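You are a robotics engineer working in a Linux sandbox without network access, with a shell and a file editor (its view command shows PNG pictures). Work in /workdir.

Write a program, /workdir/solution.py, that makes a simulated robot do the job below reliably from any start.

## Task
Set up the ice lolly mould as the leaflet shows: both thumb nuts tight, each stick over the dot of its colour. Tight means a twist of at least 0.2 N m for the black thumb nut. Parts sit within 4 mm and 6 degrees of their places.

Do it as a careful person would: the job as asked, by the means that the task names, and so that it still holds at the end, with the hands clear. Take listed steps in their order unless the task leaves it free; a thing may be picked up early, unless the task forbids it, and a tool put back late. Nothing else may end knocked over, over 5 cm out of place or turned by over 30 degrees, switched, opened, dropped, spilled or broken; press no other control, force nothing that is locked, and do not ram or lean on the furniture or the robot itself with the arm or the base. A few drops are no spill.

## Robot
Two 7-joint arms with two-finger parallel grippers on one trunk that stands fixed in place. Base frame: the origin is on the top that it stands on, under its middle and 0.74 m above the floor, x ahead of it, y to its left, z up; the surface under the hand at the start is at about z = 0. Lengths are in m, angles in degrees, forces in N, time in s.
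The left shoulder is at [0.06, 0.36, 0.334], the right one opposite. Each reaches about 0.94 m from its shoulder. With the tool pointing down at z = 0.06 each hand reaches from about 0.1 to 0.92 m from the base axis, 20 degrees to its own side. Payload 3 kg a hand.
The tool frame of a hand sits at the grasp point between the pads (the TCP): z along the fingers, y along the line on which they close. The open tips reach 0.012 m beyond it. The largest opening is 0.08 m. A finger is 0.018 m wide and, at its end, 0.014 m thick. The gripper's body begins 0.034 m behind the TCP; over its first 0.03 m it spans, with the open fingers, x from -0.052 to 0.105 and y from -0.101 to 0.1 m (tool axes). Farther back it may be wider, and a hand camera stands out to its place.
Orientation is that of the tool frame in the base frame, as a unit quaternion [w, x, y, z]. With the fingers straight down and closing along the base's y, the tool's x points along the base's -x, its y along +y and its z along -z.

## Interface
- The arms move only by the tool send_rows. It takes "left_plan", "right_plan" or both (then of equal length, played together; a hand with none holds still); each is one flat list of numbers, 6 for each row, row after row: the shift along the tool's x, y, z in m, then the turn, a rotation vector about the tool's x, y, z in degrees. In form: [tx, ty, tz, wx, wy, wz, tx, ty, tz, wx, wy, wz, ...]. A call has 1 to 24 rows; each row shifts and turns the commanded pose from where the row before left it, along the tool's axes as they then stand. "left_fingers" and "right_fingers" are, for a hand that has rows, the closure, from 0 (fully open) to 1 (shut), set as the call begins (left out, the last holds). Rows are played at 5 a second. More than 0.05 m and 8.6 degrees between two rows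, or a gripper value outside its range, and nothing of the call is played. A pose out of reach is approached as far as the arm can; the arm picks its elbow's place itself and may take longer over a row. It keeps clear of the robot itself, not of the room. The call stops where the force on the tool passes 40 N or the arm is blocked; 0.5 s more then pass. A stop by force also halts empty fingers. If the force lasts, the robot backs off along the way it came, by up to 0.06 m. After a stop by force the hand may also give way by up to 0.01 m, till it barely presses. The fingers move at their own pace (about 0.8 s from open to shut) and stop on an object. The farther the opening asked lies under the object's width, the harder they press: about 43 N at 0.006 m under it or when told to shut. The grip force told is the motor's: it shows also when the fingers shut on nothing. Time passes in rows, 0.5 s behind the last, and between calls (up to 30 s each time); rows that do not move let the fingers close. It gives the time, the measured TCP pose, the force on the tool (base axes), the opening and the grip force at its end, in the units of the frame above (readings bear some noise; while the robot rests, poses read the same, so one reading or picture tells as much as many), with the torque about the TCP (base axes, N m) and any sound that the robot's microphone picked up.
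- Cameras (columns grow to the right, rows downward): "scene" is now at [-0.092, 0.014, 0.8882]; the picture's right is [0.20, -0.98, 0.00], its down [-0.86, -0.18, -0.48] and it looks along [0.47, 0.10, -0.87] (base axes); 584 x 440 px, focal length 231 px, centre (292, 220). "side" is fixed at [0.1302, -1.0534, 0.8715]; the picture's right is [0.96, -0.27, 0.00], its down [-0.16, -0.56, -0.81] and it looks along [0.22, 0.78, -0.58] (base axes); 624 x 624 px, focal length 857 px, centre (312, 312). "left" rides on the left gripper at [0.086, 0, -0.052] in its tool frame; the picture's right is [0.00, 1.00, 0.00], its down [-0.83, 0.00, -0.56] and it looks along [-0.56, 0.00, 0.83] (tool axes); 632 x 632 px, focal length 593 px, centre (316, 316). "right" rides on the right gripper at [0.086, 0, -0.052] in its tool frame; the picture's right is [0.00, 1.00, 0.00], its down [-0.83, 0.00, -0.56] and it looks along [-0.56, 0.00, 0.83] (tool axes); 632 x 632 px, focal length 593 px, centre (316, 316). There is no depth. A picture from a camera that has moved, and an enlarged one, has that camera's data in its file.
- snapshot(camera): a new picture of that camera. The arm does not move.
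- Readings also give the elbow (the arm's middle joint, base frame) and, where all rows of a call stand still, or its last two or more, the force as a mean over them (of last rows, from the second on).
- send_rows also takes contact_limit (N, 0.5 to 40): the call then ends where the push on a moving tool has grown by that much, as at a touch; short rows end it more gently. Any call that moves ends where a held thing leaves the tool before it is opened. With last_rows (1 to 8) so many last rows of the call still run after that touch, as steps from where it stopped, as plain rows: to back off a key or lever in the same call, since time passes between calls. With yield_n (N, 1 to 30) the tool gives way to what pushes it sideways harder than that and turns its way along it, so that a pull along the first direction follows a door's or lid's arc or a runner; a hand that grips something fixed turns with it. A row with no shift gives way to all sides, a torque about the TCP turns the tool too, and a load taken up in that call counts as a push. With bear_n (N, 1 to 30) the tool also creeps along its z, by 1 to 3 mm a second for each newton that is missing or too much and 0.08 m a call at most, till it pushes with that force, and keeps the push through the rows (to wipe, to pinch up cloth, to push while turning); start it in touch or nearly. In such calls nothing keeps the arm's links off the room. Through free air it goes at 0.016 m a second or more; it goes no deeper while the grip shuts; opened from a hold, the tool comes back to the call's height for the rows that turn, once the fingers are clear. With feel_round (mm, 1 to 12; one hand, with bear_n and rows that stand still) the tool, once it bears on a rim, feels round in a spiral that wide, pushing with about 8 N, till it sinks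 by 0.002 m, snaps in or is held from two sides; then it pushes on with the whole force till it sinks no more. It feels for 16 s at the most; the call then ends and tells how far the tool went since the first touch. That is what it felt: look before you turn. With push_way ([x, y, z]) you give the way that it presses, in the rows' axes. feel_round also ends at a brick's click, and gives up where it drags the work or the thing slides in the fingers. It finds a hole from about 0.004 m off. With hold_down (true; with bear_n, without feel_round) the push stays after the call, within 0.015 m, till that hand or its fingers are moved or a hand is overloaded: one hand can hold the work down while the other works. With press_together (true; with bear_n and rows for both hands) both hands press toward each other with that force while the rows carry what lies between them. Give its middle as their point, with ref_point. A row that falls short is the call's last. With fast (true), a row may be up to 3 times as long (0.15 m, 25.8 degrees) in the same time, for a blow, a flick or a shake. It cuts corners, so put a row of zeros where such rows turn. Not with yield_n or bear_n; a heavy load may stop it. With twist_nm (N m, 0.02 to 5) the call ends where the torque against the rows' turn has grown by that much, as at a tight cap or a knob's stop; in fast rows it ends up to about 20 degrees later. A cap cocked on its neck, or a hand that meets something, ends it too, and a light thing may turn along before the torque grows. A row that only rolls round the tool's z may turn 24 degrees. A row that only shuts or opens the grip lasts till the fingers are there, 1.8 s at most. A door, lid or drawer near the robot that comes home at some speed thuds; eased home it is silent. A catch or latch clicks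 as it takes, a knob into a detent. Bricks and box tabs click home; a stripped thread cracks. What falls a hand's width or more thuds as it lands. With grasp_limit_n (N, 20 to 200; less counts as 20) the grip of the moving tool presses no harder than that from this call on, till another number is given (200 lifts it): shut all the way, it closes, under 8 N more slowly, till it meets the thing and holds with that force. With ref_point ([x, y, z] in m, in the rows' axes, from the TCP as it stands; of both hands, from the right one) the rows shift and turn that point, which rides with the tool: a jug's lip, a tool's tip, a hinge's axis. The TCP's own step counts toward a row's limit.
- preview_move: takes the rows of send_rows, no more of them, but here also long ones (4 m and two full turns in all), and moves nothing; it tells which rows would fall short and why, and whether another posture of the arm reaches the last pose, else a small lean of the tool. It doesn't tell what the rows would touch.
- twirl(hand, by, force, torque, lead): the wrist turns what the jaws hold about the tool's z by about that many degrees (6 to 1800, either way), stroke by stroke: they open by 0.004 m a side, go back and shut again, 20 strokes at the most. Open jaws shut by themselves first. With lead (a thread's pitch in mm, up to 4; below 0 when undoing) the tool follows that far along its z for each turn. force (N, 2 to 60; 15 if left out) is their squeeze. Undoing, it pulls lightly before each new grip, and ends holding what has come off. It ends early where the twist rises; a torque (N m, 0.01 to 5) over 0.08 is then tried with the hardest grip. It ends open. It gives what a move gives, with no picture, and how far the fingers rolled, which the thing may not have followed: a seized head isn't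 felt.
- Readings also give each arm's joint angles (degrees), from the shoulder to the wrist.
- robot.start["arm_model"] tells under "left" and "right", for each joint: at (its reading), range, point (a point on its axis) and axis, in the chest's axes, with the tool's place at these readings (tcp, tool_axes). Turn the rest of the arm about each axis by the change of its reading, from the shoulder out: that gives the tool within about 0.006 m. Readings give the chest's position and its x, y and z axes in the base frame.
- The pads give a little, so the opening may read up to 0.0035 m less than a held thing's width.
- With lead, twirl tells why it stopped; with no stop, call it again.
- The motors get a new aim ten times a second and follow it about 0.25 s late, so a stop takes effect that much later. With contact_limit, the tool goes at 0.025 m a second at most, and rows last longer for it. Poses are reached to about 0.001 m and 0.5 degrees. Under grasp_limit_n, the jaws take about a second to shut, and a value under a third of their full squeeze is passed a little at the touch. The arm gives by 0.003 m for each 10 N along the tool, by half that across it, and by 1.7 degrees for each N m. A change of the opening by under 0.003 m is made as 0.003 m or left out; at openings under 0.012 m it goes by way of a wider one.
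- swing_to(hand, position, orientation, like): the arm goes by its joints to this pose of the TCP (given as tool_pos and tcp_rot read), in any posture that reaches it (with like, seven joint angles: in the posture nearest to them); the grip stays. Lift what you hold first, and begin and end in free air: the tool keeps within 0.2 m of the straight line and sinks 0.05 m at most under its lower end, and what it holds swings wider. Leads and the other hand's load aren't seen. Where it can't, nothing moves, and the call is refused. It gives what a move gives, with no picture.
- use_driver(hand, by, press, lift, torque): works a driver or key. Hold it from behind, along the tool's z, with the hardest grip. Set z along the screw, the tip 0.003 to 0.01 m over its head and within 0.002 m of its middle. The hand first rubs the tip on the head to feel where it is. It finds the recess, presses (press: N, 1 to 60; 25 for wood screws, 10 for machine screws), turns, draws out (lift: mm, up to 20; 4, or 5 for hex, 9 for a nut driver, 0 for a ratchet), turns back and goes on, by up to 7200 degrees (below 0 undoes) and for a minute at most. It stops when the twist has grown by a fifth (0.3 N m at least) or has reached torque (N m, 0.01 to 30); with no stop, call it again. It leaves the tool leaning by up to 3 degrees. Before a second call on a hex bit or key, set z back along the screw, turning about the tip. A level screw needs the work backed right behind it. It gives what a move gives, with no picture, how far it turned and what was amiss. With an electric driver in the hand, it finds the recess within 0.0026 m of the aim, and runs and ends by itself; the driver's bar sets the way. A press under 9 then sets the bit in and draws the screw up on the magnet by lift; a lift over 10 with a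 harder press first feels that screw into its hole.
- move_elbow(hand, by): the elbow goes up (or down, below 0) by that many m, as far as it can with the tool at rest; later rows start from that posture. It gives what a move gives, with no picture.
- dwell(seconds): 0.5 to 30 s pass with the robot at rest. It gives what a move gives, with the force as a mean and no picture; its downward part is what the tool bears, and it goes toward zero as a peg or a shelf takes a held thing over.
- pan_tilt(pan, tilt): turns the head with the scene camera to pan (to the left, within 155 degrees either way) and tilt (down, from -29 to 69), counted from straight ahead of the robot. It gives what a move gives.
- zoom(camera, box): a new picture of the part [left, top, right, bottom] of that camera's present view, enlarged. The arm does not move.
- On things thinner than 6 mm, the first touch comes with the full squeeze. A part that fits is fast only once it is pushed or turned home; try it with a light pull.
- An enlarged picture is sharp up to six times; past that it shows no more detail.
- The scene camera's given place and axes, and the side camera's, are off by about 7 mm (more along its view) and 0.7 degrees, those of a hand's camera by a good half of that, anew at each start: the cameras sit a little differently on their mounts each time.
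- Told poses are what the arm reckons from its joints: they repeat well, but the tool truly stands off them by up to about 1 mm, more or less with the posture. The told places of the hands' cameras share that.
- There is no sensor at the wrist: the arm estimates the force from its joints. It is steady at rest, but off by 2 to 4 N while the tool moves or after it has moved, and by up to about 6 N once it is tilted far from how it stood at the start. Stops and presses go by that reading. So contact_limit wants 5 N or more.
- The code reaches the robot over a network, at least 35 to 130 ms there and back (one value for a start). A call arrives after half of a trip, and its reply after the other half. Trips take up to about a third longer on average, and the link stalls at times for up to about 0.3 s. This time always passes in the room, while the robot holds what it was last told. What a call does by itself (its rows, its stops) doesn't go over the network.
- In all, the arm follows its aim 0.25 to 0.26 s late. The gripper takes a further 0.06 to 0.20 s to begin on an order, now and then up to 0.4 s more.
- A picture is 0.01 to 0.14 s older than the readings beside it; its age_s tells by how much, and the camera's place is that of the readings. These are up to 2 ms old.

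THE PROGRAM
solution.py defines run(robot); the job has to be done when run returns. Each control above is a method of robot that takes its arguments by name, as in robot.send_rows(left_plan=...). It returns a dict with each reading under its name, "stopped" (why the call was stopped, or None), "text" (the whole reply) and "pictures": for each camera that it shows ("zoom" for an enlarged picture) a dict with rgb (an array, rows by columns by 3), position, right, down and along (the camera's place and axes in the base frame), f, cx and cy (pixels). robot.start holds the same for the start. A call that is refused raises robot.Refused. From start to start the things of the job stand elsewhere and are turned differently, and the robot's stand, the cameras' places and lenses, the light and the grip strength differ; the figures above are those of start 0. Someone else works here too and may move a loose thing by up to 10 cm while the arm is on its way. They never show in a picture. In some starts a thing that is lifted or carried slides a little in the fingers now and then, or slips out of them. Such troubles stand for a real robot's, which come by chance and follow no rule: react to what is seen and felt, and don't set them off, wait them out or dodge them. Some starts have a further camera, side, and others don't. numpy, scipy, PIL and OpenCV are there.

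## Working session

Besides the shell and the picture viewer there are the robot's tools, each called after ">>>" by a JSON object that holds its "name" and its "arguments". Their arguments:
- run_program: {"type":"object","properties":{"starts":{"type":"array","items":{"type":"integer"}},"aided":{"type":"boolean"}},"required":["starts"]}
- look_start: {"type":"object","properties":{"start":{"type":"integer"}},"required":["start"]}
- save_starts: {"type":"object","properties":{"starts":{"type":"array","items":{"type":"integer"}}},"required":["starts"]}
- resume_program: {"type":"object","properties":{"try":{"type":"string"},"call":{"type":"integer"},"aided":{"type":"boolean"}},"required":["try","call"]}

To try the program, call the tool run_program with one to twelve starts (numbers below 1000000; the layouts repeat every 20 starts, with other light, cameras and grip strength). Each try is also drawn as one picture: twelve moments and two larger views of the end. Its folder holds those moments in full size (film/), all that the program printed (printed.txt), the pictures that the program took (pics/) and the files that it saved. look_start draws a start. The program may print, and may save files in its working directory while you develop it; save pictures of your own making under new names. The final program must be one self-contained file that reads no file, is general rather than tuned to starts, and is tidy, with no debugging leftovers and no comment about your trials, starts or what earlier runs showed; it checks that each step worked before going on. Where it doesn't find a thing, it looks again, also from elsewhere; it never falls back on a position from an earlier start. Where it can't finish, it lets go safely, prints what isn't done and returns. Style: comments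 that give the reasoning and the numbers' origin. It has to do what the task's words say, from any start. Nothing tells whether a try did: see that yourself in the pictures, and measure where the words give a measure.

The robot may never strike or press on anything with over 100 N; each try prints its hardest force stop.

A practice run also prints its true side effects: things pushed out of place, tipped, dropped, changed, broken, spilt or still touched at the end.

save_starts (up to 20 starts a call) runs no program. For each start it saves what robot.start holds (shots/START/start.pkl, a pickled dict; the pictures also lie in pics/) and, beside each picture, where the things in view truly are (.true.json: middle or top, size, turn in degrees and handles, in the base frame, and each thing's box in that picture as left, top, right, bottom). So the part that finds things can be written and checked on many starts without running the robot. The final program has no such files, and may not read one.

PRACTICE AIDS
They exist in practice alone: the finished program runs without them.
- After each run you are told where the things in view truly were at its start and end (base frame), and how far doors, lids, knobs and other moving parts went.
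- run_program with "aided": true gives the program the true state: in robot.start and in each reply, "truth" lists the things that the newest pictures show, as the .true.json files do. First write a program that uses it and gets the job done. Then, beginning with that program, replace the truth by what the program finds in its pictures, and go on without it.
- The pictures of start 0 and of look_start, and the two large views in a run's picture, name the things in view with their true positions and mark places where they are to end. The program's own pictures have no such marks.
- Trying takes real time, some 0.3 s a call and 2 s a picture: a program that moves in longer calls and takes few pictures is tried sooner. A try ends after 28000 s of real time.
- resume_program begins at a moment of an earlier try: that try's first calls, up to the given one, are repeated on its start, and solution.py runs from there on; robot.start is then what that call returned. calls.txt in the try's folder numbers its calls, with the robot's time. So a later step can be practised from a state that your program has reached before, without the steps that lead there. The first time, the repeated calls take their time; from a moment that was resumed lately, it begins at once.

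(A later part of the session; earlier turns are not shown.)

View /workdir/v/a.png

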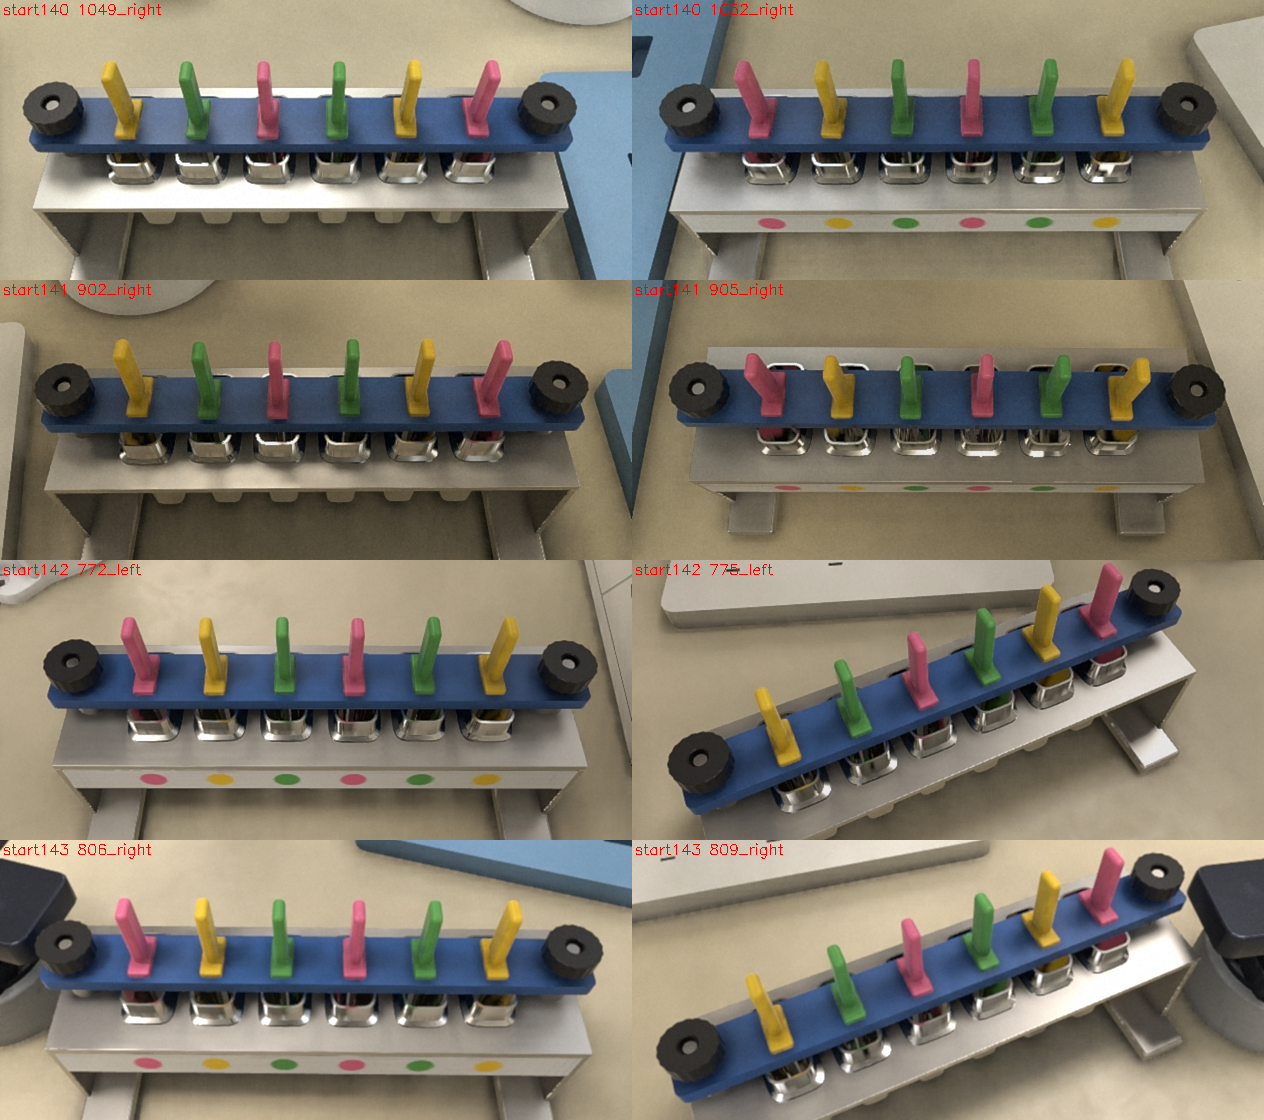

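View /workdir/v/b.png

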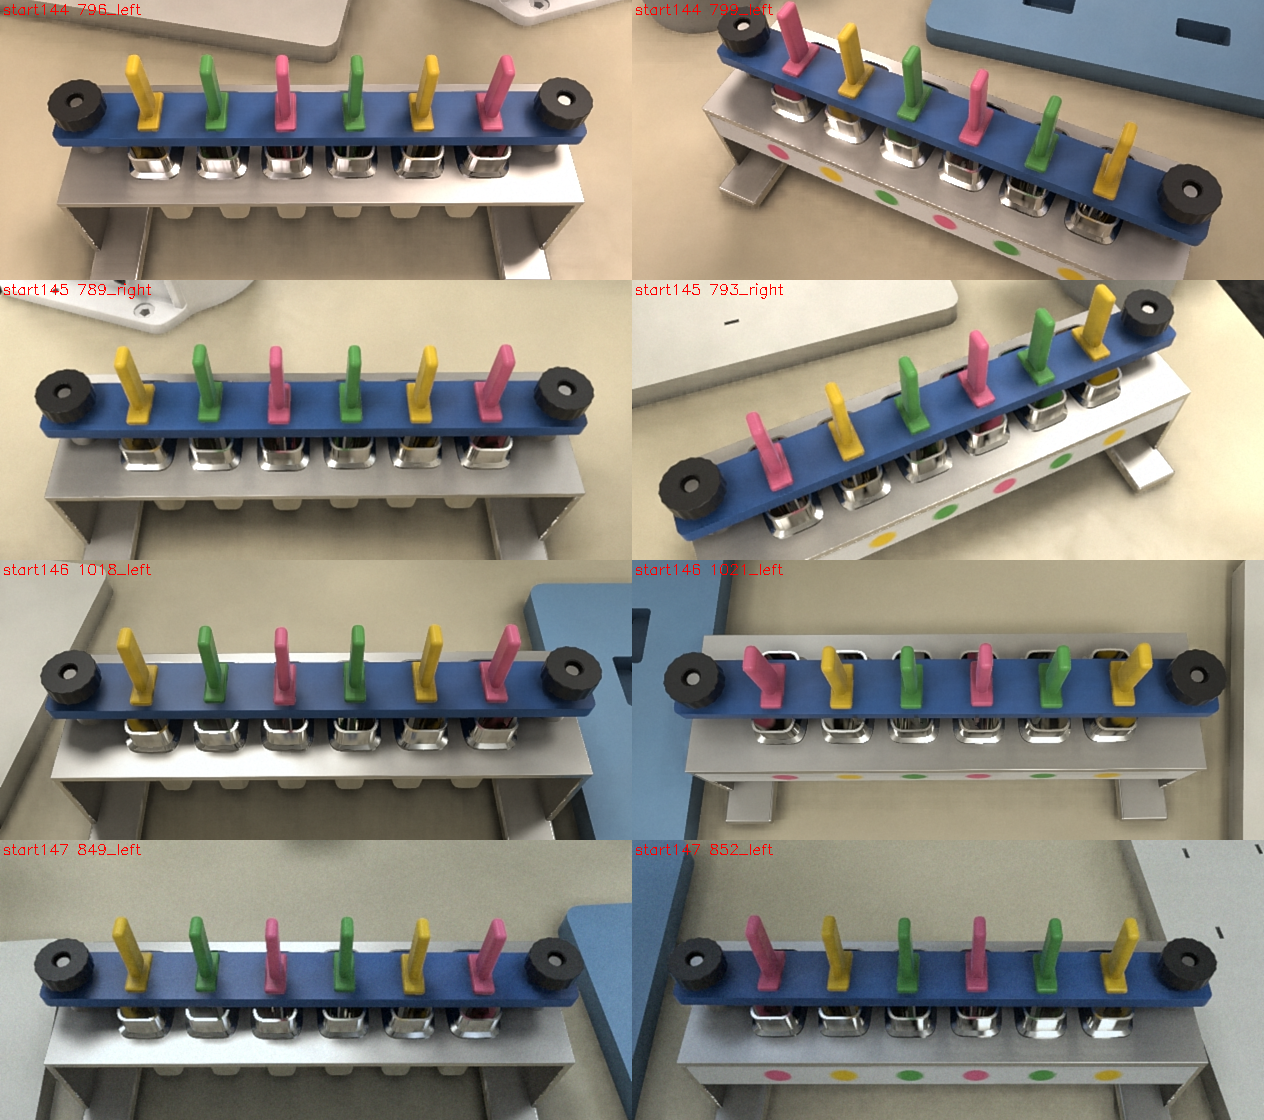

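View /workdir/v/c.png

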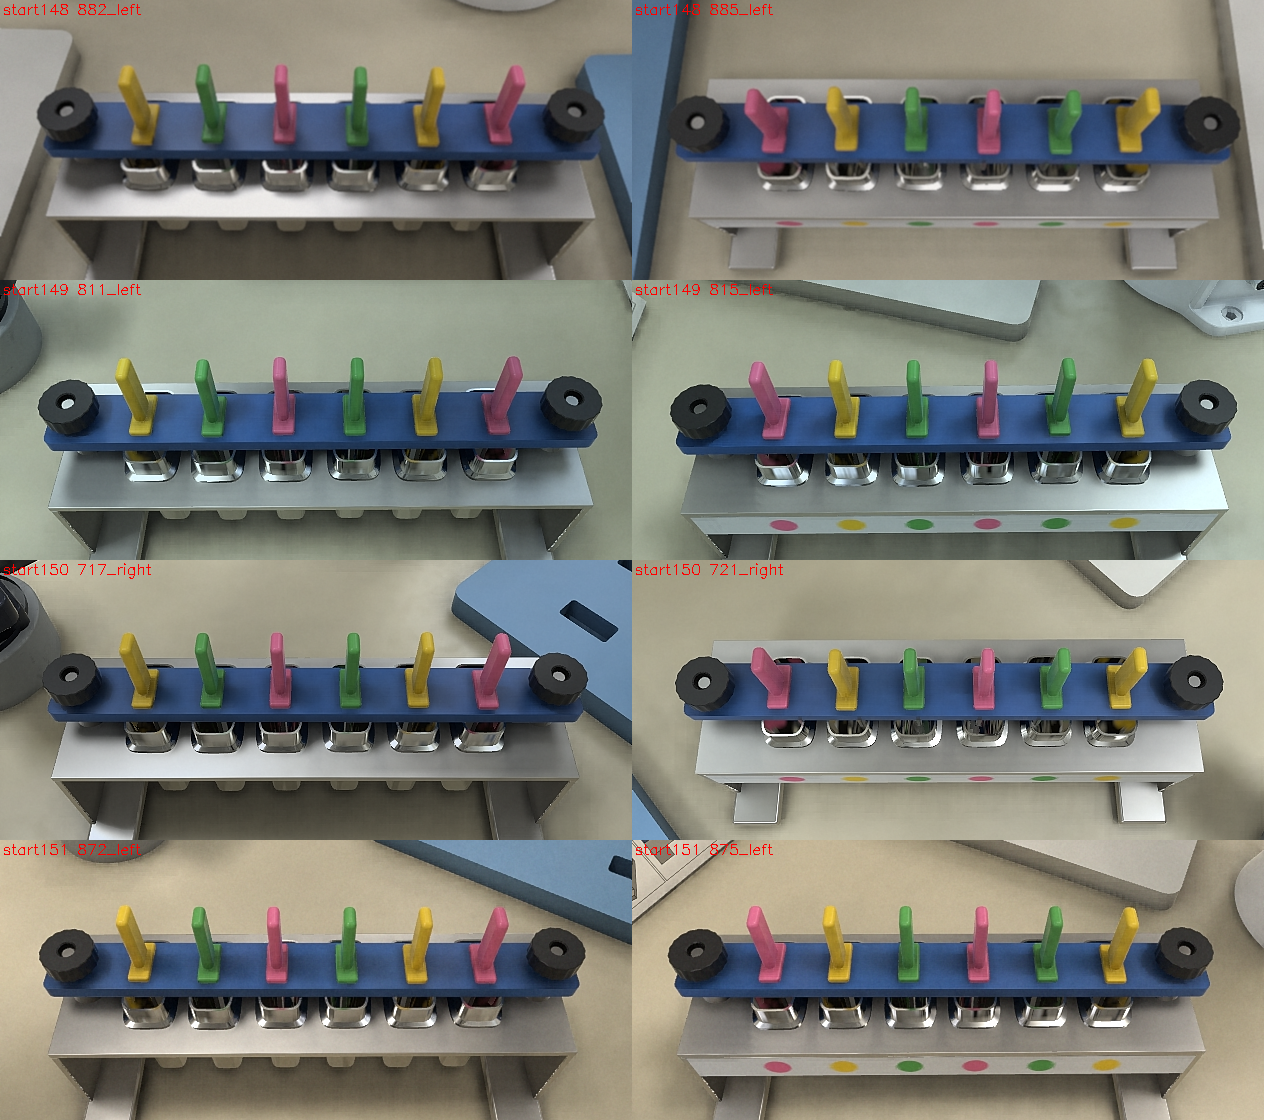

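```bash
cd /workdir; cp final.py final_032.py; cat src/p6_handle.py
```

```text
# ---------------------------------------------------------------- handling parts

CARRY_Z = 0.15      # a carried part's foot clears the tallest thing, a seated stick
SPREAD = 0.016      # the fingers' opening beyond a part's width as they come down on it
RELEASE = 0.009     # and as they let go, which fits between two seated sticks
HOVER = 0.003       # a part's foot over the mouth of its seat while it is lined up


class Grip:
    """A way to hold a part.  The hand may lean, but only about the line of its pads.

    at: a pose in the part's frame, with y along that line.  The fingers' corners come
    down to its origin, and go past it sideways by no more than past.
    """

    def __init__(self, at, lean, width, cost=0.0, past=1.0):
        c, s = np.cos(np.radians(lean)), np.sin(np.radians(lean))
        aside = np.sign(s) * max(0, 0.012 * abs(s) + 0.009 * abs(c) - past)
        self.tool = at @ pose(aside, 0, 0.012 * c + 0.009 * abs(s)) @ DOWN @ pose(pitch=lean)
        self.at, self.lean, self.width = at, lean, width
        self.cost = cost + abs(lean) / 15


def rim_grips(shape):
    """Grips from all round on a cup's flange or a stick's collar, with the pads closing along
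    the part.  If it lies alongside the frame, the palm has room only this way."""
    body, rim = shape.solids[:2]
    for yaw in range(0, 360, 15):
        ahead, aside, height = (rim @ turn(2, yaw)).T
        wall = (body @ turn(2, yaw))[:, 0].max()
        at = pose(yaw=yaw) @ pose(wall, aside[ahead > wall].mean(), height.mean(), pitch=90)
        if ahead.max() > wall + 0.0028:
            yield from (Grip(at @ pose(0, off, 0, side), 0, np.ptp(height), 12)
                        for side in (90, -90) for off in (-0.004, 0.004))


# Close to its own foot an arm reaches the table only with the hand leaning.  A part
# that lies is taken at 40 to 50 degrees, since the hand can then lean back as far to
# stand it up.  The grips beyond 60 degrees serve to lay it down somewhere better.
LEANS = (0, 10, -10, 20, -20, 25, -25, 30, -30, 40, -40, 45, -45, 50, -50, 60, -60)
ACROSS = (70, -70, 90, -90, 110, -110, 130, -130)
GRIPS = {
    # By the band over the flange.  Only the narrow ends are free between seated cups.
    CUP: [Grip(pose(0, 0, -0.011, yaw), lean, 0.045, 0, 0.011)
          for yaw in (0, 180) for lean in LEANS + ACROSS[:4]]
    + [Grip(pose(0, 0, -0.011, yaw), lean, 0.023, 0.5) for yaw in (90, 270) for lean in LEANS + ACROSS[:4]]
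    + [Grip(pose(0, 0, -0.06, yaw), lean, width, 0, 0.007) for lean in ACROSS
       for yaw, width in ((0, 0.0415), (180, 0.0415), (90, 0.0205), (270, 0.0205))]
    + [Grip(pose(0, 0, -0.07, yaw, 180), lean, width, 6) for lean in (0, 25, -25, 45, -45)     # upside down
       for yaw, width in ((0, 0.0375), (180, 0.0375), (90, 0.017), (270, 0.017))]
    + [*rim_grips(CUP)],
    # The tips end just short of the underside, which comes to lie on the cups' rims.
    # At the bar's middle the palm would meet the sticks in the tray.
    BAR: [Grip(pose(x, 0, -0.0068, yaw), lean, 0.03, abs(x) / 0.06 + 5 * (abs(x) > 0.06))
          for x in (0, 0.03, -0.03, 0.06, -0.06, 0.1, -0.1) for yaw in (0, 180)
          for lean in (0, 15, -15, 30, -30, 45, -45)]
    + [Grip(pose(x, 0, -0.004, roll=roll) @ pose(0, 0, 0.001, yaw), lean, 0.008, abs(x) / 0.03)    # on its edge
       for x in (0, 0.04, -0.04) for roll in (90, -90) for yaw in (0, 180) for lean in (0, 25, -25, 45, -45)],
    # Between an arm's foot and the sticks, only a narrow sector may be free.
    NUT: [Grip(pose(0, 0, -0.013 if abs(lean) < 45 else -0.011, yaw), lean, 0.026, yaw % 15 / 3, 0.012)
          for yaw in range(0, 360, 5) for lean in LEANS[:-2] if abs(lean) > 20 or yaw % 15 == 0]
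    + [Grip(pose(0, 0, -0.005, yaw, 90) @ pose(0, 0, -0.008, side), lean, 0.026, 4)        # on its rim
       for yaw in range(0, 360, 10) for side in (0, 180) for lean in (0, -20)]
    + [Grip(pose(0, 0, -0.002, yaw, 180), lean, 0.026, 2 * (not lean), 0.012)              # on its back
       for yaw in range(0, 360, 15) for lean in (0, -20, -25, 45, 50)],
    # By the handle's faces; lying flat it offers only the edges of handle and blade.
    **dict.fromkeys(STICKS.values(), [
        Grip(pose(0, 0, -0.02, yaw), lean, 0.006, 0, 0.005 if abs(lean) > 35 else 1)
        for yaw in (90, 270) for lean in LEANS + ACROSS] + [
        Grip(pose(0, 0, z, yaw), lean, width, 1, 0.0027) for yaw in (0, 180)
        for z, width, leans in ((-0.026, 0.013, LEANS[9:] + ACROSS[:6]),
                                (-0.068, 0.0095, ACROSS), (-0.092, 0.0095, ACROSS)) for lean in leans]
        + [*rim_grips(STICKS["pink"])])}
GRIPS = {shape: sorted(grips, key=lambda grip: grip.cost) for shape, grips in GRIPS.items()}
# So near the table a hand can lean by only 75 degrees in all, and by 30 sideways.  But let go
# this far from a rest, a part rocks into it: a nut from its back to its rim, and so to its foot.
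ROCKS = {NUT: [pose(pitch=angle) for angle in (15, -15, 20, -20)], BAR: [pose(roll=62), pose(roll=-62)]}


class Way:
    """How an arm gets down to a part's pose with a grip, and up again the same way."""

    def __init__(self, cost, arm, grip, where=None, low=None, top=None, joints=None):
        self.cost, self.arm, self.grip, self.where = cost, arm, grip, where
        self.low = low                          # the tool where the plumb stretch begins
        self.top, self.joints = top, joints     # the tool and the posture at the upper end
        self.short = 0.0                        # how far over its seat the part is let go


def stance(shape, grip, rest, taking=False):
    """A rest, spun about the part's own axis so that this grip can set it down or take it; or None.
    Without a rest: the part as it hangs from an upright hand, to fall as it will."""
    if rest is None:
        where = rigid((DOWN @ inv(grip.tool))[:3, :3], 0) @ pose(*-shape.middle)
        return raised(where, -min(apply(where, shape.corners)[:, 2].min(), (where @ grip.tool)[2, 3] - 0.014))
    round_by = np.degrees(np.arctan2(*grip.at[:2, 1])) if shape is NUT else 0
    for rock, spin in itertools.product([pose()] + ROCKS.get(shape, []) * (not taking), (0, 180)):
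        where = rock @ rest @ pose(yaw=spin + round_by)
        where = raised(where, -apply(where, shape.corners)[:, 2].min())
        tool = where @ grip.tool
        lowest = box_room(hand_boxes(grip.width + SPREAD), tool, np.zeros((0, 3)))[1][:, 2].min()
        if (abs(tool[2, 1]) < 0.16 or shape is BAR) and tool[2, 2] < -0.3 and lowest > 0.0004:
            return where
    return None


def swivel(view, grasp):
    """How far a held stick has turned between the pads, by where its colour ends."""
    shape, angles = view.held, np.arange(-20, 20, 0.2)
    uv = view.project(apply(view.tool, apply(inv(grasp), BLADE) @ turn(1, -angles)))
    end = uv[:, BLADE[:, 2] == -shape.depth].mean(1, keepdims=True)
    onward = unit(end - uv.mean(1, keepdims=True))
    # Seen edge on, the blade's outline goes on past the middle of its end.
    end = end + onward * ((uv - end) * onward).sum(2).max(1)[:, None, None]
    ahead, aside = grid(np.r_[-6:0, 1:7], range(-18, 19, 2)).T[..., None]
    r, g, b = rgb = pick(view.rgb, end + ahead * onward + aside * onward[..., ::-1] * (1, -1)).T
    tint = (KEYS[shape.key](r, g, b) / (rgb.max(0) + 30) / PURITY[shape.key]).clip(0, 1.5).reshape(2, 6, 19, -1)
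    # The blade is a narrow strip, whereas table and bar also tint what lies beside it.
    before, beyond = (tint[:, :, 6:13].max(2) - tint[:, :, [0, -1]].min(2)).mean(1)
    return angles[np.argmax((before - beyond).clip(0.3) - np.abs(angles) / 100)]    # 0, if it is hidden


def cheapest(ways):
    return sorted(filter(None, ways), key=lambda way: way.cost)


class Handler(Scout):
    """Takes parts up and sets them down."""

    def way(self, arm, grip, thing, where, spread, clutter, deep=0.03):
        """The way to a pose whose lowest stretch, deep, is plumb; None if there is none."""
        hold = arm.grasp if arm.held is thing and arm.grip is grip else grip.tool
        tool = where @ (grip.tool if near(hold, grip.tool, 0.004, 5) else hold)     # unless it has slid far
        if tool[2, 2] > -0.3 or self.hand_room(tool, grip.width + spread, clutter) < 0.0004:
            return None
        low, gap = above(tool, deep), grip.width + spread
        plumb = [low, above(tool, 0.015), tool]
        if self.reach(arm, plumb, gap, clutter)[1] is None:
            return None
        rise = max(CARRY_Z - apply(where, thing.shape.corners)[:, 2].min() - deep, 0.03)
        # Backing off along the fingers keeps the part in the camera's view.  Near its own
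        # foot, the arm may only be able to rise if it also goes outward or leans the hand.
        outward = pose(*0.07 * unit(tool[:2, 3] - arm.shoulder[:2]), rise) @ low
        tops = (low @ pose(z=rise / tool[2, 2]), raised(low, rise), outward,
                outward @ pose(pitch=20), outward @ pose(pitch=-20))
        for extra, top in enumerate(tops):
            between = [blend(top, low, t) for t in (0, 0.33, 0.67)]
            if (min(load_room(thing.shape, T @ inv(hold), clutter) for T in between) > 0.004
                    and all(self.hand_room(blend(low, top, t), gap, clutter) > 0.001 for t in (0.11, 0.22, 0.5))):
                cost, joints = self.reach(arm, between + plumb, gap, clutter)
                if joints is not None:
                    return Way(cost + grip.cost + extra, arm, grip, where, low, top, joints)
        return None

    def way_in(self, arm, grip, thing, seat, clutter):
        """The cheapest way to a seat, or None.  A stick that is held askew is let go
        part way in, before the hand meets its neighbours; the slot guides it down."""
        # The camera must have the seat in view, and the tip of a stick held by its edges.
        if tilt(grip.at) or not -50 <= grip.lean <= (45 if 0.009 < grip.width < 0.014 else 60):
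            return None
        for short in (0, 0.02, 0.035, 0.045) if seat.base.shape is BAR else (0,):
            for way in cheapest(self.way(arm, grip, thing, raised(goal, short), RELEASE, clutter,
                                         seat.deep - short + 0.01) for goal in seat.goals(thing.shape)):
                way.short, way.cost = short, way.cost + 100 * short
                return way
        return None

    def pickups(self, thing):
        """A function that gives the way of an arm and a grip to a part."""
        clutter = self.clutter(but=[thing])

        @functools.cache
        def pickup(arm, grip):
            if thing not in self.held():
                return self.way(arm, grip, thing, thing.pose, SPREAD, clutter)
            return Way(0, arm, grip) if arm.held and arm.grip is grip else None

        return pickup

    def in_reach(self, thing, where, clutter):
        """Whether any hand could take a part up from this pose."""
        return any(self.way(arm, grip, thing, where, SPREAD, clutter)
                   for grip in GRIPS[thing.shape] for arm in self.arms)

    def see(self, thing, views):
        """Correct a loose part's pose from close pictures; the newest must show it there, if it can."""
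        shape, views = thing.shape, self.screened(views, thing.centre, thing)
        if views[-1].hidden(apply(thing.pose, shape.skin)).mean() > 0.75:
            return
        in_tray = shape in STICKS.values() and tilt(thing.pose) < 10
        slack = (0.004, 0.004, 0.001, 2, 3, 4) if in_tray else ON_ITS_FOOT
        floor = self.floor(thing.pose[:3, 3]) - 0.002 if tilt(thing.pose) < 10 else -1
        for key, reach in ((None, 25), ("any", 10)):    # in deep shadow, only its plain edges show
            where, score = fit(shape, thing.pose, views[-1:], slack, reach, floor=floor, key=key)
            log('see', shape.name, fmt(thing.pose), fmt(where), round(score, 2), looks_right(shape, where, views[-1]))  #DEV
            if score > (0.5 if looks_right(shape, where, views[-1]) else 0.8):
                break
        else:
            self.lose(thing)
            raise Trouble(f"the {shape.name} is not where it was")
        # Two heights of view give its height too, unless it was moved between them.
        if len(views) > 1 and apart(where, thing.pose)[0] < 0.003:
            where = fit(shape, thing.pose, views, slack, min(reach, 15), floor=floor, key=key)[0]
            log('   both', fmt(where))  #DEV
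        thing.pose = self.settled(shape, where) if tilt(where) > 45 else where

    def pick_up(self, thing, way):
        arm, grip, name = way.arm, way.grip, thing.shape.name
        if arm.held:
            return
        arm.fingers(grip.width + SPREAD)
        self.travel(arm, way.joints)
        views = [arm.look()]
        if views[0].shows(views[0].project(apply(thing.pose, grip.tool[:3, 3]))):
            self.see(thing, views)
        # A last look from just above it, since it may be moved at any time.
        self.descend(arm, above(thing.pose @ grip.tool, 0.035), [thing])
        self.see(thing, views + [arm.look()])
        if apart(thing.pose, way.where)[0] > 0.012:
            raise Trouble(f"the {name} has been moved")
        goal = thing.pose @ grip.tool
        # Beside a part that lies flat the fingers may well touch the table, and beside a thin rim the part.
        if not arm.line(goal, 0.02, touch=8) and apart(arm.tool, goal)[0] > (0.0025 if grip.width > 0.005 else 0.006):
            arm.barred.append(goal)
            raise Trouble(f"the fingers met something on the way to the {name}")
        arm.fingers(0)
        if not max(0.001, grip.width - 0.0035) < arm.gap < grip.width + 0.002:      # the pads give by up to 3.5 mm
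            arm.fingers(min(arm.gap, grip.width) + SPREAD + abs(arm.gap - grip.width))
            arm.barred.append(goal)
            raise Trouble(f"the fingers did not close squarely on the {name}")
        # The pads have drawn it to their middle and squared it.
        held = inv(arm.tool) @ goal
        arm.grasp = grip.tool @ inv(pose(held[0, 3], 0, held[2, 3], pitch=rotvec(held)[1]))
        arm.held, arm.grip, arm.askew = thing, grip, False
        arm.taken = arm.look()
        arm.line(above(arm.aim, 0.03), 0.05)
        arm.line(way.top)

    def see_held(self, view, way):
        """Measure how the part sits in the fingers, which fix all but a slide and a swivel between
        them, and make sure that its way is still free.  Returns whether it has slid since it was taken."""
        arm, shape = view.arm, view.held
        stick, slid = shape in STICKS.values(), abs(drift(arm.taken, view)) > 2
        log('DRIFT' if slid else 'drift', shape.name, drift(arm.taken, view), view.match)  #DEV
        if shape in (CUP, NUT) and not slid:    # these show too little to better the grip as it was aimed
            return False

        def measured(guess, slack, reach, key=None):
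            where, score = settle(CUP_CLOSE if shape is CUP else shape, [view],
                                  lambda six: view.tool @ nudge(six) @ inv(guess), slack, reach, key=key)
            return score, inv(where) @ view.tool

        angles = [swivel(view, arm.grasp)] if stick else range(-15, 16, 3)
        options = [measured(arm.grasp @ pose(x, 0, z, pitch=-angle), (0.002, 0.0007, 0.002, 1, 3, 1), 25)
                   for angle in angles for x, z in ((0, 0), (0.003, -0.002), (-0.003, 0.002))]     # along the view
        score, grasp = max(options, key=lambda option: option[0] - np.dot(apart(option[1], arm.grasp), (5, 0.004)))
        still = measured(arm.grasp, (0.0007, 0.0007, 0.0007, 1, 3 if stick else 0.7, 1), 6, "any" if stick else None)
        view.info = score, still[0]  #DEV
        if still[0] > score - 0.06:         # nothing speaks for a new slide
            score, grasp = still
        log('held', shape.name, (1000 * (inv(grasp) @ arm.grasp)[:3, 3]).round(1), rotvec(inv(grasp) @ arm.grasp).round(1), np.round(view.info, 2))  #DEV
        if score > 0.5:
            arm.held.pose, arm.grasp = view.tool @ inv(grasp), grasp
            view.load = arm.held.solids()
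        end = way.where @ arm.grasp
        if apart(end, way.low)[1] > 6 and self.reach(arm, [raised(end, 0.003)], arm.gap, self.clutter())[1] is None:
            raise Trouble(f"the {shape.name} has turned in the fingers")
        return slid

    def line_up(self, way, seat, local):
        """Bring the held part to stand just over its seat, by eye; returns the seat's pose."""
        arm, thing = way.arm, way.arm.held
        if thing.shape is BAR:      # from straight above, the bar hides the frame
            for aside in (arm.aim @ pose(y=0.06), arm.aim @ pose(y=-0.06)):
                if self.hand_room(aside, arm.gap, self.clutter()) > 0.015 and arm.can_go(aside):
                    arm.line(aside)
                    break
        corners = thing.shape.corners
        foot = corners[corners[:, 2] < 0.001 - thing.shape.depth]
        views = []
        for attempt in range(7):
            views = views[:1] + [arm.look()]
            # Close over the bar, a stick's tip takes on the bar's blue and seems shorter.
            if not attempt or thing.shape not in STICKS.values():
                slid = self.see_held(views[-1], way)
            if slid and thing.shape is NUT:     # the fingers hide too much of it to find its hole again
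                arm.askew = True
                raise Trouble("the thumb nut has slid in the fingers")
            goal = self.see_base(seat.base, views) @ local
            wanted = raised(goal, seat.deep + HOVER)
            miss = apply(wanted, foot) - apply(thing.pose, foot)
            log('miss', (np.abs(miss).max(0) * 1000).round(2))  #DEV
            # The arm settles within about 0.5 mm by chance, so ask for less with each try.
            if (norm(miss[:, :2], axis=1).max() < seat.play * (0.5 + 0.1 * attempt)
                    and np.abs(miss[:, 2]).max() < HOVER / 2):
                break
            # After a short step, friction holds the joints about as far off their aim as before.
            lag = inv(views[-1].tool) @ arm.aim if np.abs(miss).max() < 0.005 else np.eye(4)
            arm.line(wanted @ arm.grasp @ blend(np.eye(4), lag, 0.7), 0.08, touch=8 * slid)
        return goal

    def height(self, arm, goal):
        """How far the held part still is over a pose."""
        return (arm.tool - goal @ arm.grasp)[2, 3]

    def lower(self, arm, goal, height, speed):
        """Go plumb down to this height over the goal, or to a touch before that."""
        return arm.line(raised(arm.aim, height - self.height(arm, goal)), speed, touch=6)

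    def feel_in(self, arm, width):
        """Bear down and feel round for the hole, within so many millimetres."""
        arm.call("send_rows", bear_n=8, feel_round=width, push_way=(-arm.tool[2, :3]).tolist(),
                 **{f"{arm.side}_plan": [0.0] * 12})
        arm.aim = arm.tool

    def insert(self, seat, way):
        """Take the held part to a seat, line it up and lower it in."""
        arm, shape = way.arm, way.arm.held.shape
        self.travel(arm, way.joints)
        local = inv(seat.base.pose) @ raised(way.where, -way.short)
        # If it met the rim though it looked right, the eye errs, and most likely along the
        # pads, where it has to judge depth.  So try to all sides, but farther that way.
        for dither in ((0, 0), (1.3, 0.7), (-1.3, -0.7), (2.6, -0.7), (-2.6, 0.7)):
            goal = self.line_up(way, seat, local @ pose(*seat.play * way.grip.at[:3, :2] @ dither))
            # Slowly at the mouth: a stop comes 0.25 s late, which is 2 mm or 7 N at this pace.
            self.lower(arm, goal, max(0, seat.deep - 0.008), 0.008)
            log('entry', dither, round(1000 * (seat.deep - self.height(arm, goal)), 1))  #DEV
            # On a rim, the arm's give alone lets the hand sink by 2 or 3 mm.
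            on_rim = self.height(arm, goal) > seat.deep - 0.003
            if shape is NUT and on_rim:
                self.feel_in(arm, 3)
                log('felt', round(1000 * (seat.deep - self.height(arm, goal)), 1))  #DEV
            elif shape is not NUT and not on_rim:
                # The last millimetre it sinks by itself, and centres as it does.
                self.lower(arm, goal, way.short + 0.001, 0.025)
                if shape is BAR and self.height(arm, goal) > 0.003:     # it has caught on the studs
                    self.feel_in(arm, 2)
            if seat.deep - self.height(arm, goal) > min(0.007, seat.deep - 0.001):
                log('lowered', fmt(inv(goal) @ arm.tool @ inv(arm.grasp)))  #DEV
                return
            arm.line(raised(arm.aim, 0.015), 0.05)
            arm.line(way.top)
        arm.barred.append(way.low)
        arm.askew = shape not in STICKS.values()    # a stick that lies is much harder to seat
        raise Trouble(f"the {shape.name} does not go in")

    def let_go(self, way):
        """Open the fingers a little and go back up."""
        arm = way.arm
        arm.held.pose, arm.held = way.where, None
        arm.fingers(arm.grip.width + RELEASE)
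        arm.line(raised(arm.aim, 0.03), 0.05)
        arm.line(way.top)

    def spare_places(self, shape, rest, clutter):
        """Shifts and turns that bring a rest to bare table with room all round, the handiest first."""
        spots = grid(np.arange(0.15, 0.62, 0.03), np.arange(self.ends[0] + 0.12, self.ends[1] - 0.12, 0.03))
        # An arm works best about 0.45 m from its shoulder.
        awkward = sum((norm(spots - arm.shoulder[:2], axis=1) - 0.45) ** 2 for arm in self.arms)
        # The frame's own place has to stay free.
        taken = np.array([apply(home, (x, 0, 0))[:2] for _, home in self.pulls for x in np.linspace(-0.17, 0.17, 7)]
                         ).reshape(-1, 2)
        for spot in spots[np.argsort(awkward)]:
            if norm(taken - spot, axis=1).min(initial=1) > 0.07:
                for yaw in range(0, 360, 30):
                    if load_room(shape, pose(*spot, 0, yaw) @ rest, clutter) > 0.015:
                        taken = np.vstack([taken, spot])
                        yield pose(*spot, 0, yaw)

    def set_down(self, way):
        """Stand the held part on the table."""
        arm, thing = way.arm, way.arm.held
        self.travel(arm, way.joints)
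        slid = self.see_held(arm.look(), way)
        arm.line(raised(way.where, 0.015) @ arm.grasp, touch=8 * slid)
        slid = self.see_held(arm.look(), way)
        arm.line(way.where @ arm.grasp, 0.01, touch=5)
        self.let_go(way)
        if slid or tilt(way.where) > 10:        # it may have tipped or rolled
            self.find_again(thing)

    def openings(self, thing, clutter):
        """Level shifts that take a part to where a hand has more room, the best first."""
        bottom = apply(thing.pose, thing.shape.corners)[:, 2].min()
        beside = np.asfortranarray(clutter[clutter[:, 2] > bottom + 0.006])
        tall = clutter[clutter[:, 2] > bottom + 0.035, :2]      # higher than the palm can be
        feet = np.array([(0, 0), *(arm.shoulder[:2] for arm in self.arms)])
        found = []
        for yaw in range(0, 360, 15):
            for length in np.arange(0.01, 0.15, 0.01):
                shift = turn(2, yaw) @ (length, 0, 0)
                x, y, _ = place = thing.centre + shift
                edge = min(x - BENCH[0][0], self.wall - x, y - self.ends[0], self.ends[1] - y)
                from_feet = norm(feet - place[:2], axis=1).min()
                if (edge < 0.04 + length / 2 or from_feet < 0.08 + length / 2
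                        or not load_room(thing.shape, pose(*shift) @ thing.pose, beside)):
                    break
                # The palm reaches 0.1 m to each side, and an arm wants 0.3 m from its foot.
                merit = min(0.13, norm(tall - place[:2], axis=1).min()) + min(0.3, from_feet) / 2
                found += [(merit - abs(length - 0.06) / 10, shift)] * int(length > 0.035)
        return [shift for _, shift in sorted(found, key=FIRST, reverse=True)]

    def plan_push(self, thing, shift, on_top):
        """The arm, its posture and the tool's pose to begin a push with; or None."""
        clutter, everything = self.clutter(but=[thing]), self.clutter()
        points = apply(thing.pose, thing.shape.skin)
        foot = points[points[:, 2] < points[:, 2].min() + 0.02]
        axes = pose(*foot.mean(0)[:2], max(points[:, 2].min(), self.floor(foot).min()) + 0.002,
                    np.degrees(np.arctan2(shift[1], shift[0])))
        ahead, aside, _ = apply(inv(axes), foot).T
        tips = pose(*thing.centre) if on_top else axes @ pose(ahead[np.abs(aside) < 0.022].min(initial=0) - 0.023)
        for lean, yaw in itertools.product((0, 25, -25, 45, -45, 65), range(0, 360, 30)):
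            start = tips @ Grip(pose(yaw=yaw), lean, 0).tool
            down = [raised(start, z) for z in (0.12, 0.09, 0.05, 0)]
            stroke = [pose(*t * shift) @ start for t in np.linspace(0, 1, 16)]
            if ((on_top or all(self.hand_room(tool, 0, everything) > 0.001 for tool in down[::-1]))
                    and all(self.hand_room(tool, 0, clutter) > 0.001 for tool in stroke)):
                path = down + stroke[5:-1:5] + [pose(*shift) @ tool for tool in down[::-1]]
                for arm in self.arms:
                    if (joints := self.reach(arm, path, 0, clutter)[1]) is not None:
                        return arm, joints, start
        return None

    def sweep(self, thing, into_reach=False):
        """Slide a part toward the open with the shut fingers: from behind, or where there
        is no room for that, by their rubber tips on its top.  False if there is no way to."""
        clutter = self.clutter(but=[thing])
        shifts = (shift for shift in self.openings(thing, clutter)[::3]
                  if not into_reach or self.in_reach(thing, pose(*shift) @ thing.pose, clutter))
        for on_top, shift in itertools.product((False, True), itertools.islice(shifts, 30)):
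            shift = shift + 0.008 * unit(shift) * (not on_top)      # the fingers begin that far behind it
            if plan := self.plan_push(thing, shift, on_top):
                arm, joints, start = plan
                log('PUSH', thing.shape.name, arm.side, on_top, into_reach, (1000 * shift).round(), fmt(start))  #DEV
                arm.fingers(0.002)
                self.travel(arm, joints)
                arm.barred.append(start)        # if it does no good, another push may
                self.descend(arm, raised(start, 0.05))
                arm.line(start, 0.01, touch=5)
                if on_top:      # by the arm's give, this presses with about 6 N
                    arm.line(raised(arm.aim, -0.002))
                arm.line(pose(*shift) @ arm.aim, 0.025, touch=20 if on_top else 12)
                thing.pose = pose(*(arm.aim - start)[:2, 3]) @ thing.pose
                arm.line(raised(arm.aim, 0.12), 0.1)
                self.find_again(thing)
                return True
        return False
```

```bash
cd /workdir; cat dev.py sol_dev.py sol_drop.py tr ln
```

```text
"""dev harness: logging proxy round the robot"""
import pickle,time,numpy as np,builtins
_L=None
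LIMIT=2800
def log(*a):
    if _L: print(*a,file=_L,flush=True)
def fmt(T): return '(%.1f %.1f %.1f y%.1f t%.1f)'%(*(T[:3,3]*1000),np.degrees(np.arctan2(T[1,0],T[0,0])),np.degrees(np.arccos(np.clip(T[2,2],-1,1))))
class Proxy:
    def __init__(s,robot):
        s._r=robot; s.start=robot.start; s.Refused=robot.Refused; s._n=0; s._L=open('log.txt','w'); s._last=dict(robot.start); s._t=time.time()
        global _L; _L=s._L
        s._last.pop('pictures',None); s.truth=robot.start.get('truth'); s.tag=''
        pickle.dump(s._last,open('start.pkl','wb'))
    def log(s,*a): print(*a,file=s._L,flush=True)
    def __getattr__(s,name):
        f=getattr(s._r,name)
        def g(**kw):
            try: r=f(**kw)
            except s.Refused as e:
                s.log('   REFUSED',name,e,{k:np.round(v,3).tolist() for k,v in kw.items() if k in('position','like')}); raise
            s._n+=1
            if float(r.get('time') or 0)-float(s.start['time'])>LIMIT: raise RuntimeError('dev time limit')
            if r.get('truth'): s.truth=r['truth']
            if name in('snapshot','zoom'):
                pickle.dump(dict(pictures=r['pictures'],truth=r.get('truth'),read=s._last,hand=kw['camera']),open(f'snap{s._n:04d}_{s.tag}.pkl','wb'))
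                s.log(f'  #{s._n} {name} {kw}')
            elif name=='preview_move':
                if 'short' in r['text']: s.log(f'  #{s._n} preview',r['text'])
            else:
                s._last={k:v for k,v in r.items() if k not in('pictures','truth')}
                h=kw.get('hand') or ('left' if 'left_plan' in kw else 'right')
                ex=[l for l in r['text'].split('\n') if not l.startswith(('left_','right_','left joints','right joints','chest','head','time','stops so'))]
                k={a.split('_',1)[-1] if 'fing' in a else a:(round(b,3) if isinstance(b,float) else b) for a,b in kw.items() if not isinstance(b,list) and a!='hand'}
                s.log(f"  #{s._n} {r['time']} ({time.time()-s._t:.0f}) {name} {h[0]} {k or ''} p{r[h+'_tool_pos']} F{r[h+'_force']} g{r[h+'_finger_gap']}/{r[h+'_finger_force']} q{[round(a) for a in r[h+'_joint angles']]}",*(['!!']+ex if ex else []))
            return r
        return g
def save(b):
    r=b.robot
    if not hasattr(r,'_n'): return
    pickle.dump(dict(things=[(t.shape.name,t.pose,t.seat) for t in b.things],mounts=[a.mount for a in b.arms],aims=[a.aim for a in b.arms],dots=b.dots,ends=b.ends,wall=b.wall,tight=[t.seat for t in b.tight]),open(f'state{r._n:04d}.pkl','wb'))
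def restore(b,f):
    import main as m
    s=pickle.load(open(f,'rb')); S={x.name:x for x in [m.FRAME,m.TRAY,m.HOLDER,m.LEAFLET,*m.COUNTS]}; b.things=[]
    for n,p,seat in s['things']:
        t=m.Thing(S[n],p); t.seat=seat; b.things.append(t)
    b.frame=b.all(m.FRAME)[0]; b.dots,b.ends=s['dots'],s['ends']; b.wall=s.get('wall',.69); b.tight=[t for t in b.all(m.NUT) if t.seat in s.get('tight',[])]
    for a,x,y in zip(b.arms,s['mounts'],s['aims']): a.mount,a.aim=x,y
import sys,traceback,os
os.environ['OMP_NUM_THREADS']='1'
sys.path.insert(0,'/workdir')
import main,dev
def run(robot):
    robot=dev.Proxy(robot)
    try: main.run(robot)
    except Exception: dev.log('CRASH',traceback.format_exc()); print(traceback.format_exc()[-400:])
# practice harness: lets chosen parts fall on the way, to exercise the recovery
import sys,traceback,os
os.environ['OMP_NUM_THREADS']='1'
sys.path.insert(0,'/workdir')
import main,dev,numpy as np,re
PLAN={120:'CN',121:'NS',122:'Cb',123:'SS',124:'CS',125:'bN',126:'NN',127:'Cn',128:'BS',129:'cN',130:'CC',131:'Ns'}
def run(robot):
    m=re.search(r'start(\d+)',os.getcwd()); start=int(m[1]) if m else None
    rng=np.random.default_rng(int(1e6*abs(robot.start['left_tool_pos'][0]+robot.start['right_tool_pos'][2]))+int(np.asarray(robot.start['pictures']['scene']['rgb']).sum())%1000)
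    robot=dev.Proxy(robot); todo=list(PLAN.get(start,'')) if start is not None else list(rng.choice(list('cns'),2,False))
    dev.log('CWD',os.getcwd(),todo)
    insert=main.Job.insert
    def drop(self,seat,way):
        arm=way.arm; k=arm.held.shape.name.split()[-1][0]
        left=sum(main.COUNTS[s]-len(self.seated(s)) for s in main.COUNTS if s.name.split()[-1][0]==k)
        if k.upper() in todo and rng.uniform()<todo.count(k.upper())/left and seat.index is not None:
            todo.remove(k.upper()); self.travel(arm,way.joints)
            for s in rng.permutation([-1,1]):
                T=main.pose(*self.frame.pose[:3,:3]@(-.3*seat.local[0,3],s*rng.uniform(.055,.07),0))@arm.aim
                if self.reach(arm,[T],arm.gap,self.clutter())[1] is not None and arm.can_go(T): arm.line(T); break
            dev.log('INJECT',k,dev.fmt(arm.tool)); print('INJECT',k)
            arm.fingers(arm.gap+.012); arm.fingers(0)
        if k in todo and rng.uniform()<todo.count(k)/left:
            todo.remove(k); route=self.route(arm,way.joints,[])
            if route:
                q=arm.joints+rng.uniform(.15,.9)*(route[0]-arm.joints)
                try: arm.swing(q)
                except main.Refusal: pass
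                dev.log('INJECT',k,dev.fmt(arm.tool)); print('INJECT',k)
                arm.fingers(arm.gap+.012); arm.fingers(0)
        insert(self,seat,way)
    main.Job.insert=drop
    try: main.run(robot)
    except Exception: dev.log('CRASH',traceback.format_exc()); print(traceback.format_exc()[-400:])
#!/bin/bash
# troubles of a batch, with the plan before each
for d in runs/$1_*; do echo "== $d"; grep -E '^(PLAN|DETOUR|TIGHTEN|TROUBLE|FALLEN|CRASH|EASE|PUSH)|^  #' $d/log.txt | awk '/^  #/{n=$1;next} /^(PLAN|DETOUR|TIGHTEN|PUSH)/{p=$0; sub(/ \(.*/,"",p);next} {print n, "[" p "]", $0; p=""}' | sed 's/TROUBLE //; s/; the commanded.*//' | uniq -f1 -c | cut -c7-${W:-190}; done
#!/bin/bash
# ln RUN from to : log lines between call numbers
awk -v a=$2 -v b=$3 '/^  #/{n=substr($1,2)+0} n>=a&&n<=b' runs/$1/log.txt | grep -v -e snapshot -e '^  File' -e '^    ' | sed 's/: the force on the tool changed by as much.*//; s/; the commanded.*//; s/send_rows/rows/; s/grasp_limit_n/lim/; s/, / /g; s/ ([0-9]*)//' | sed "s/^  //" | cut -c1-${W:-230}
```

```bash
cd /workdir; cp sol_dev.py solution.py
```

```text
(no output)
```

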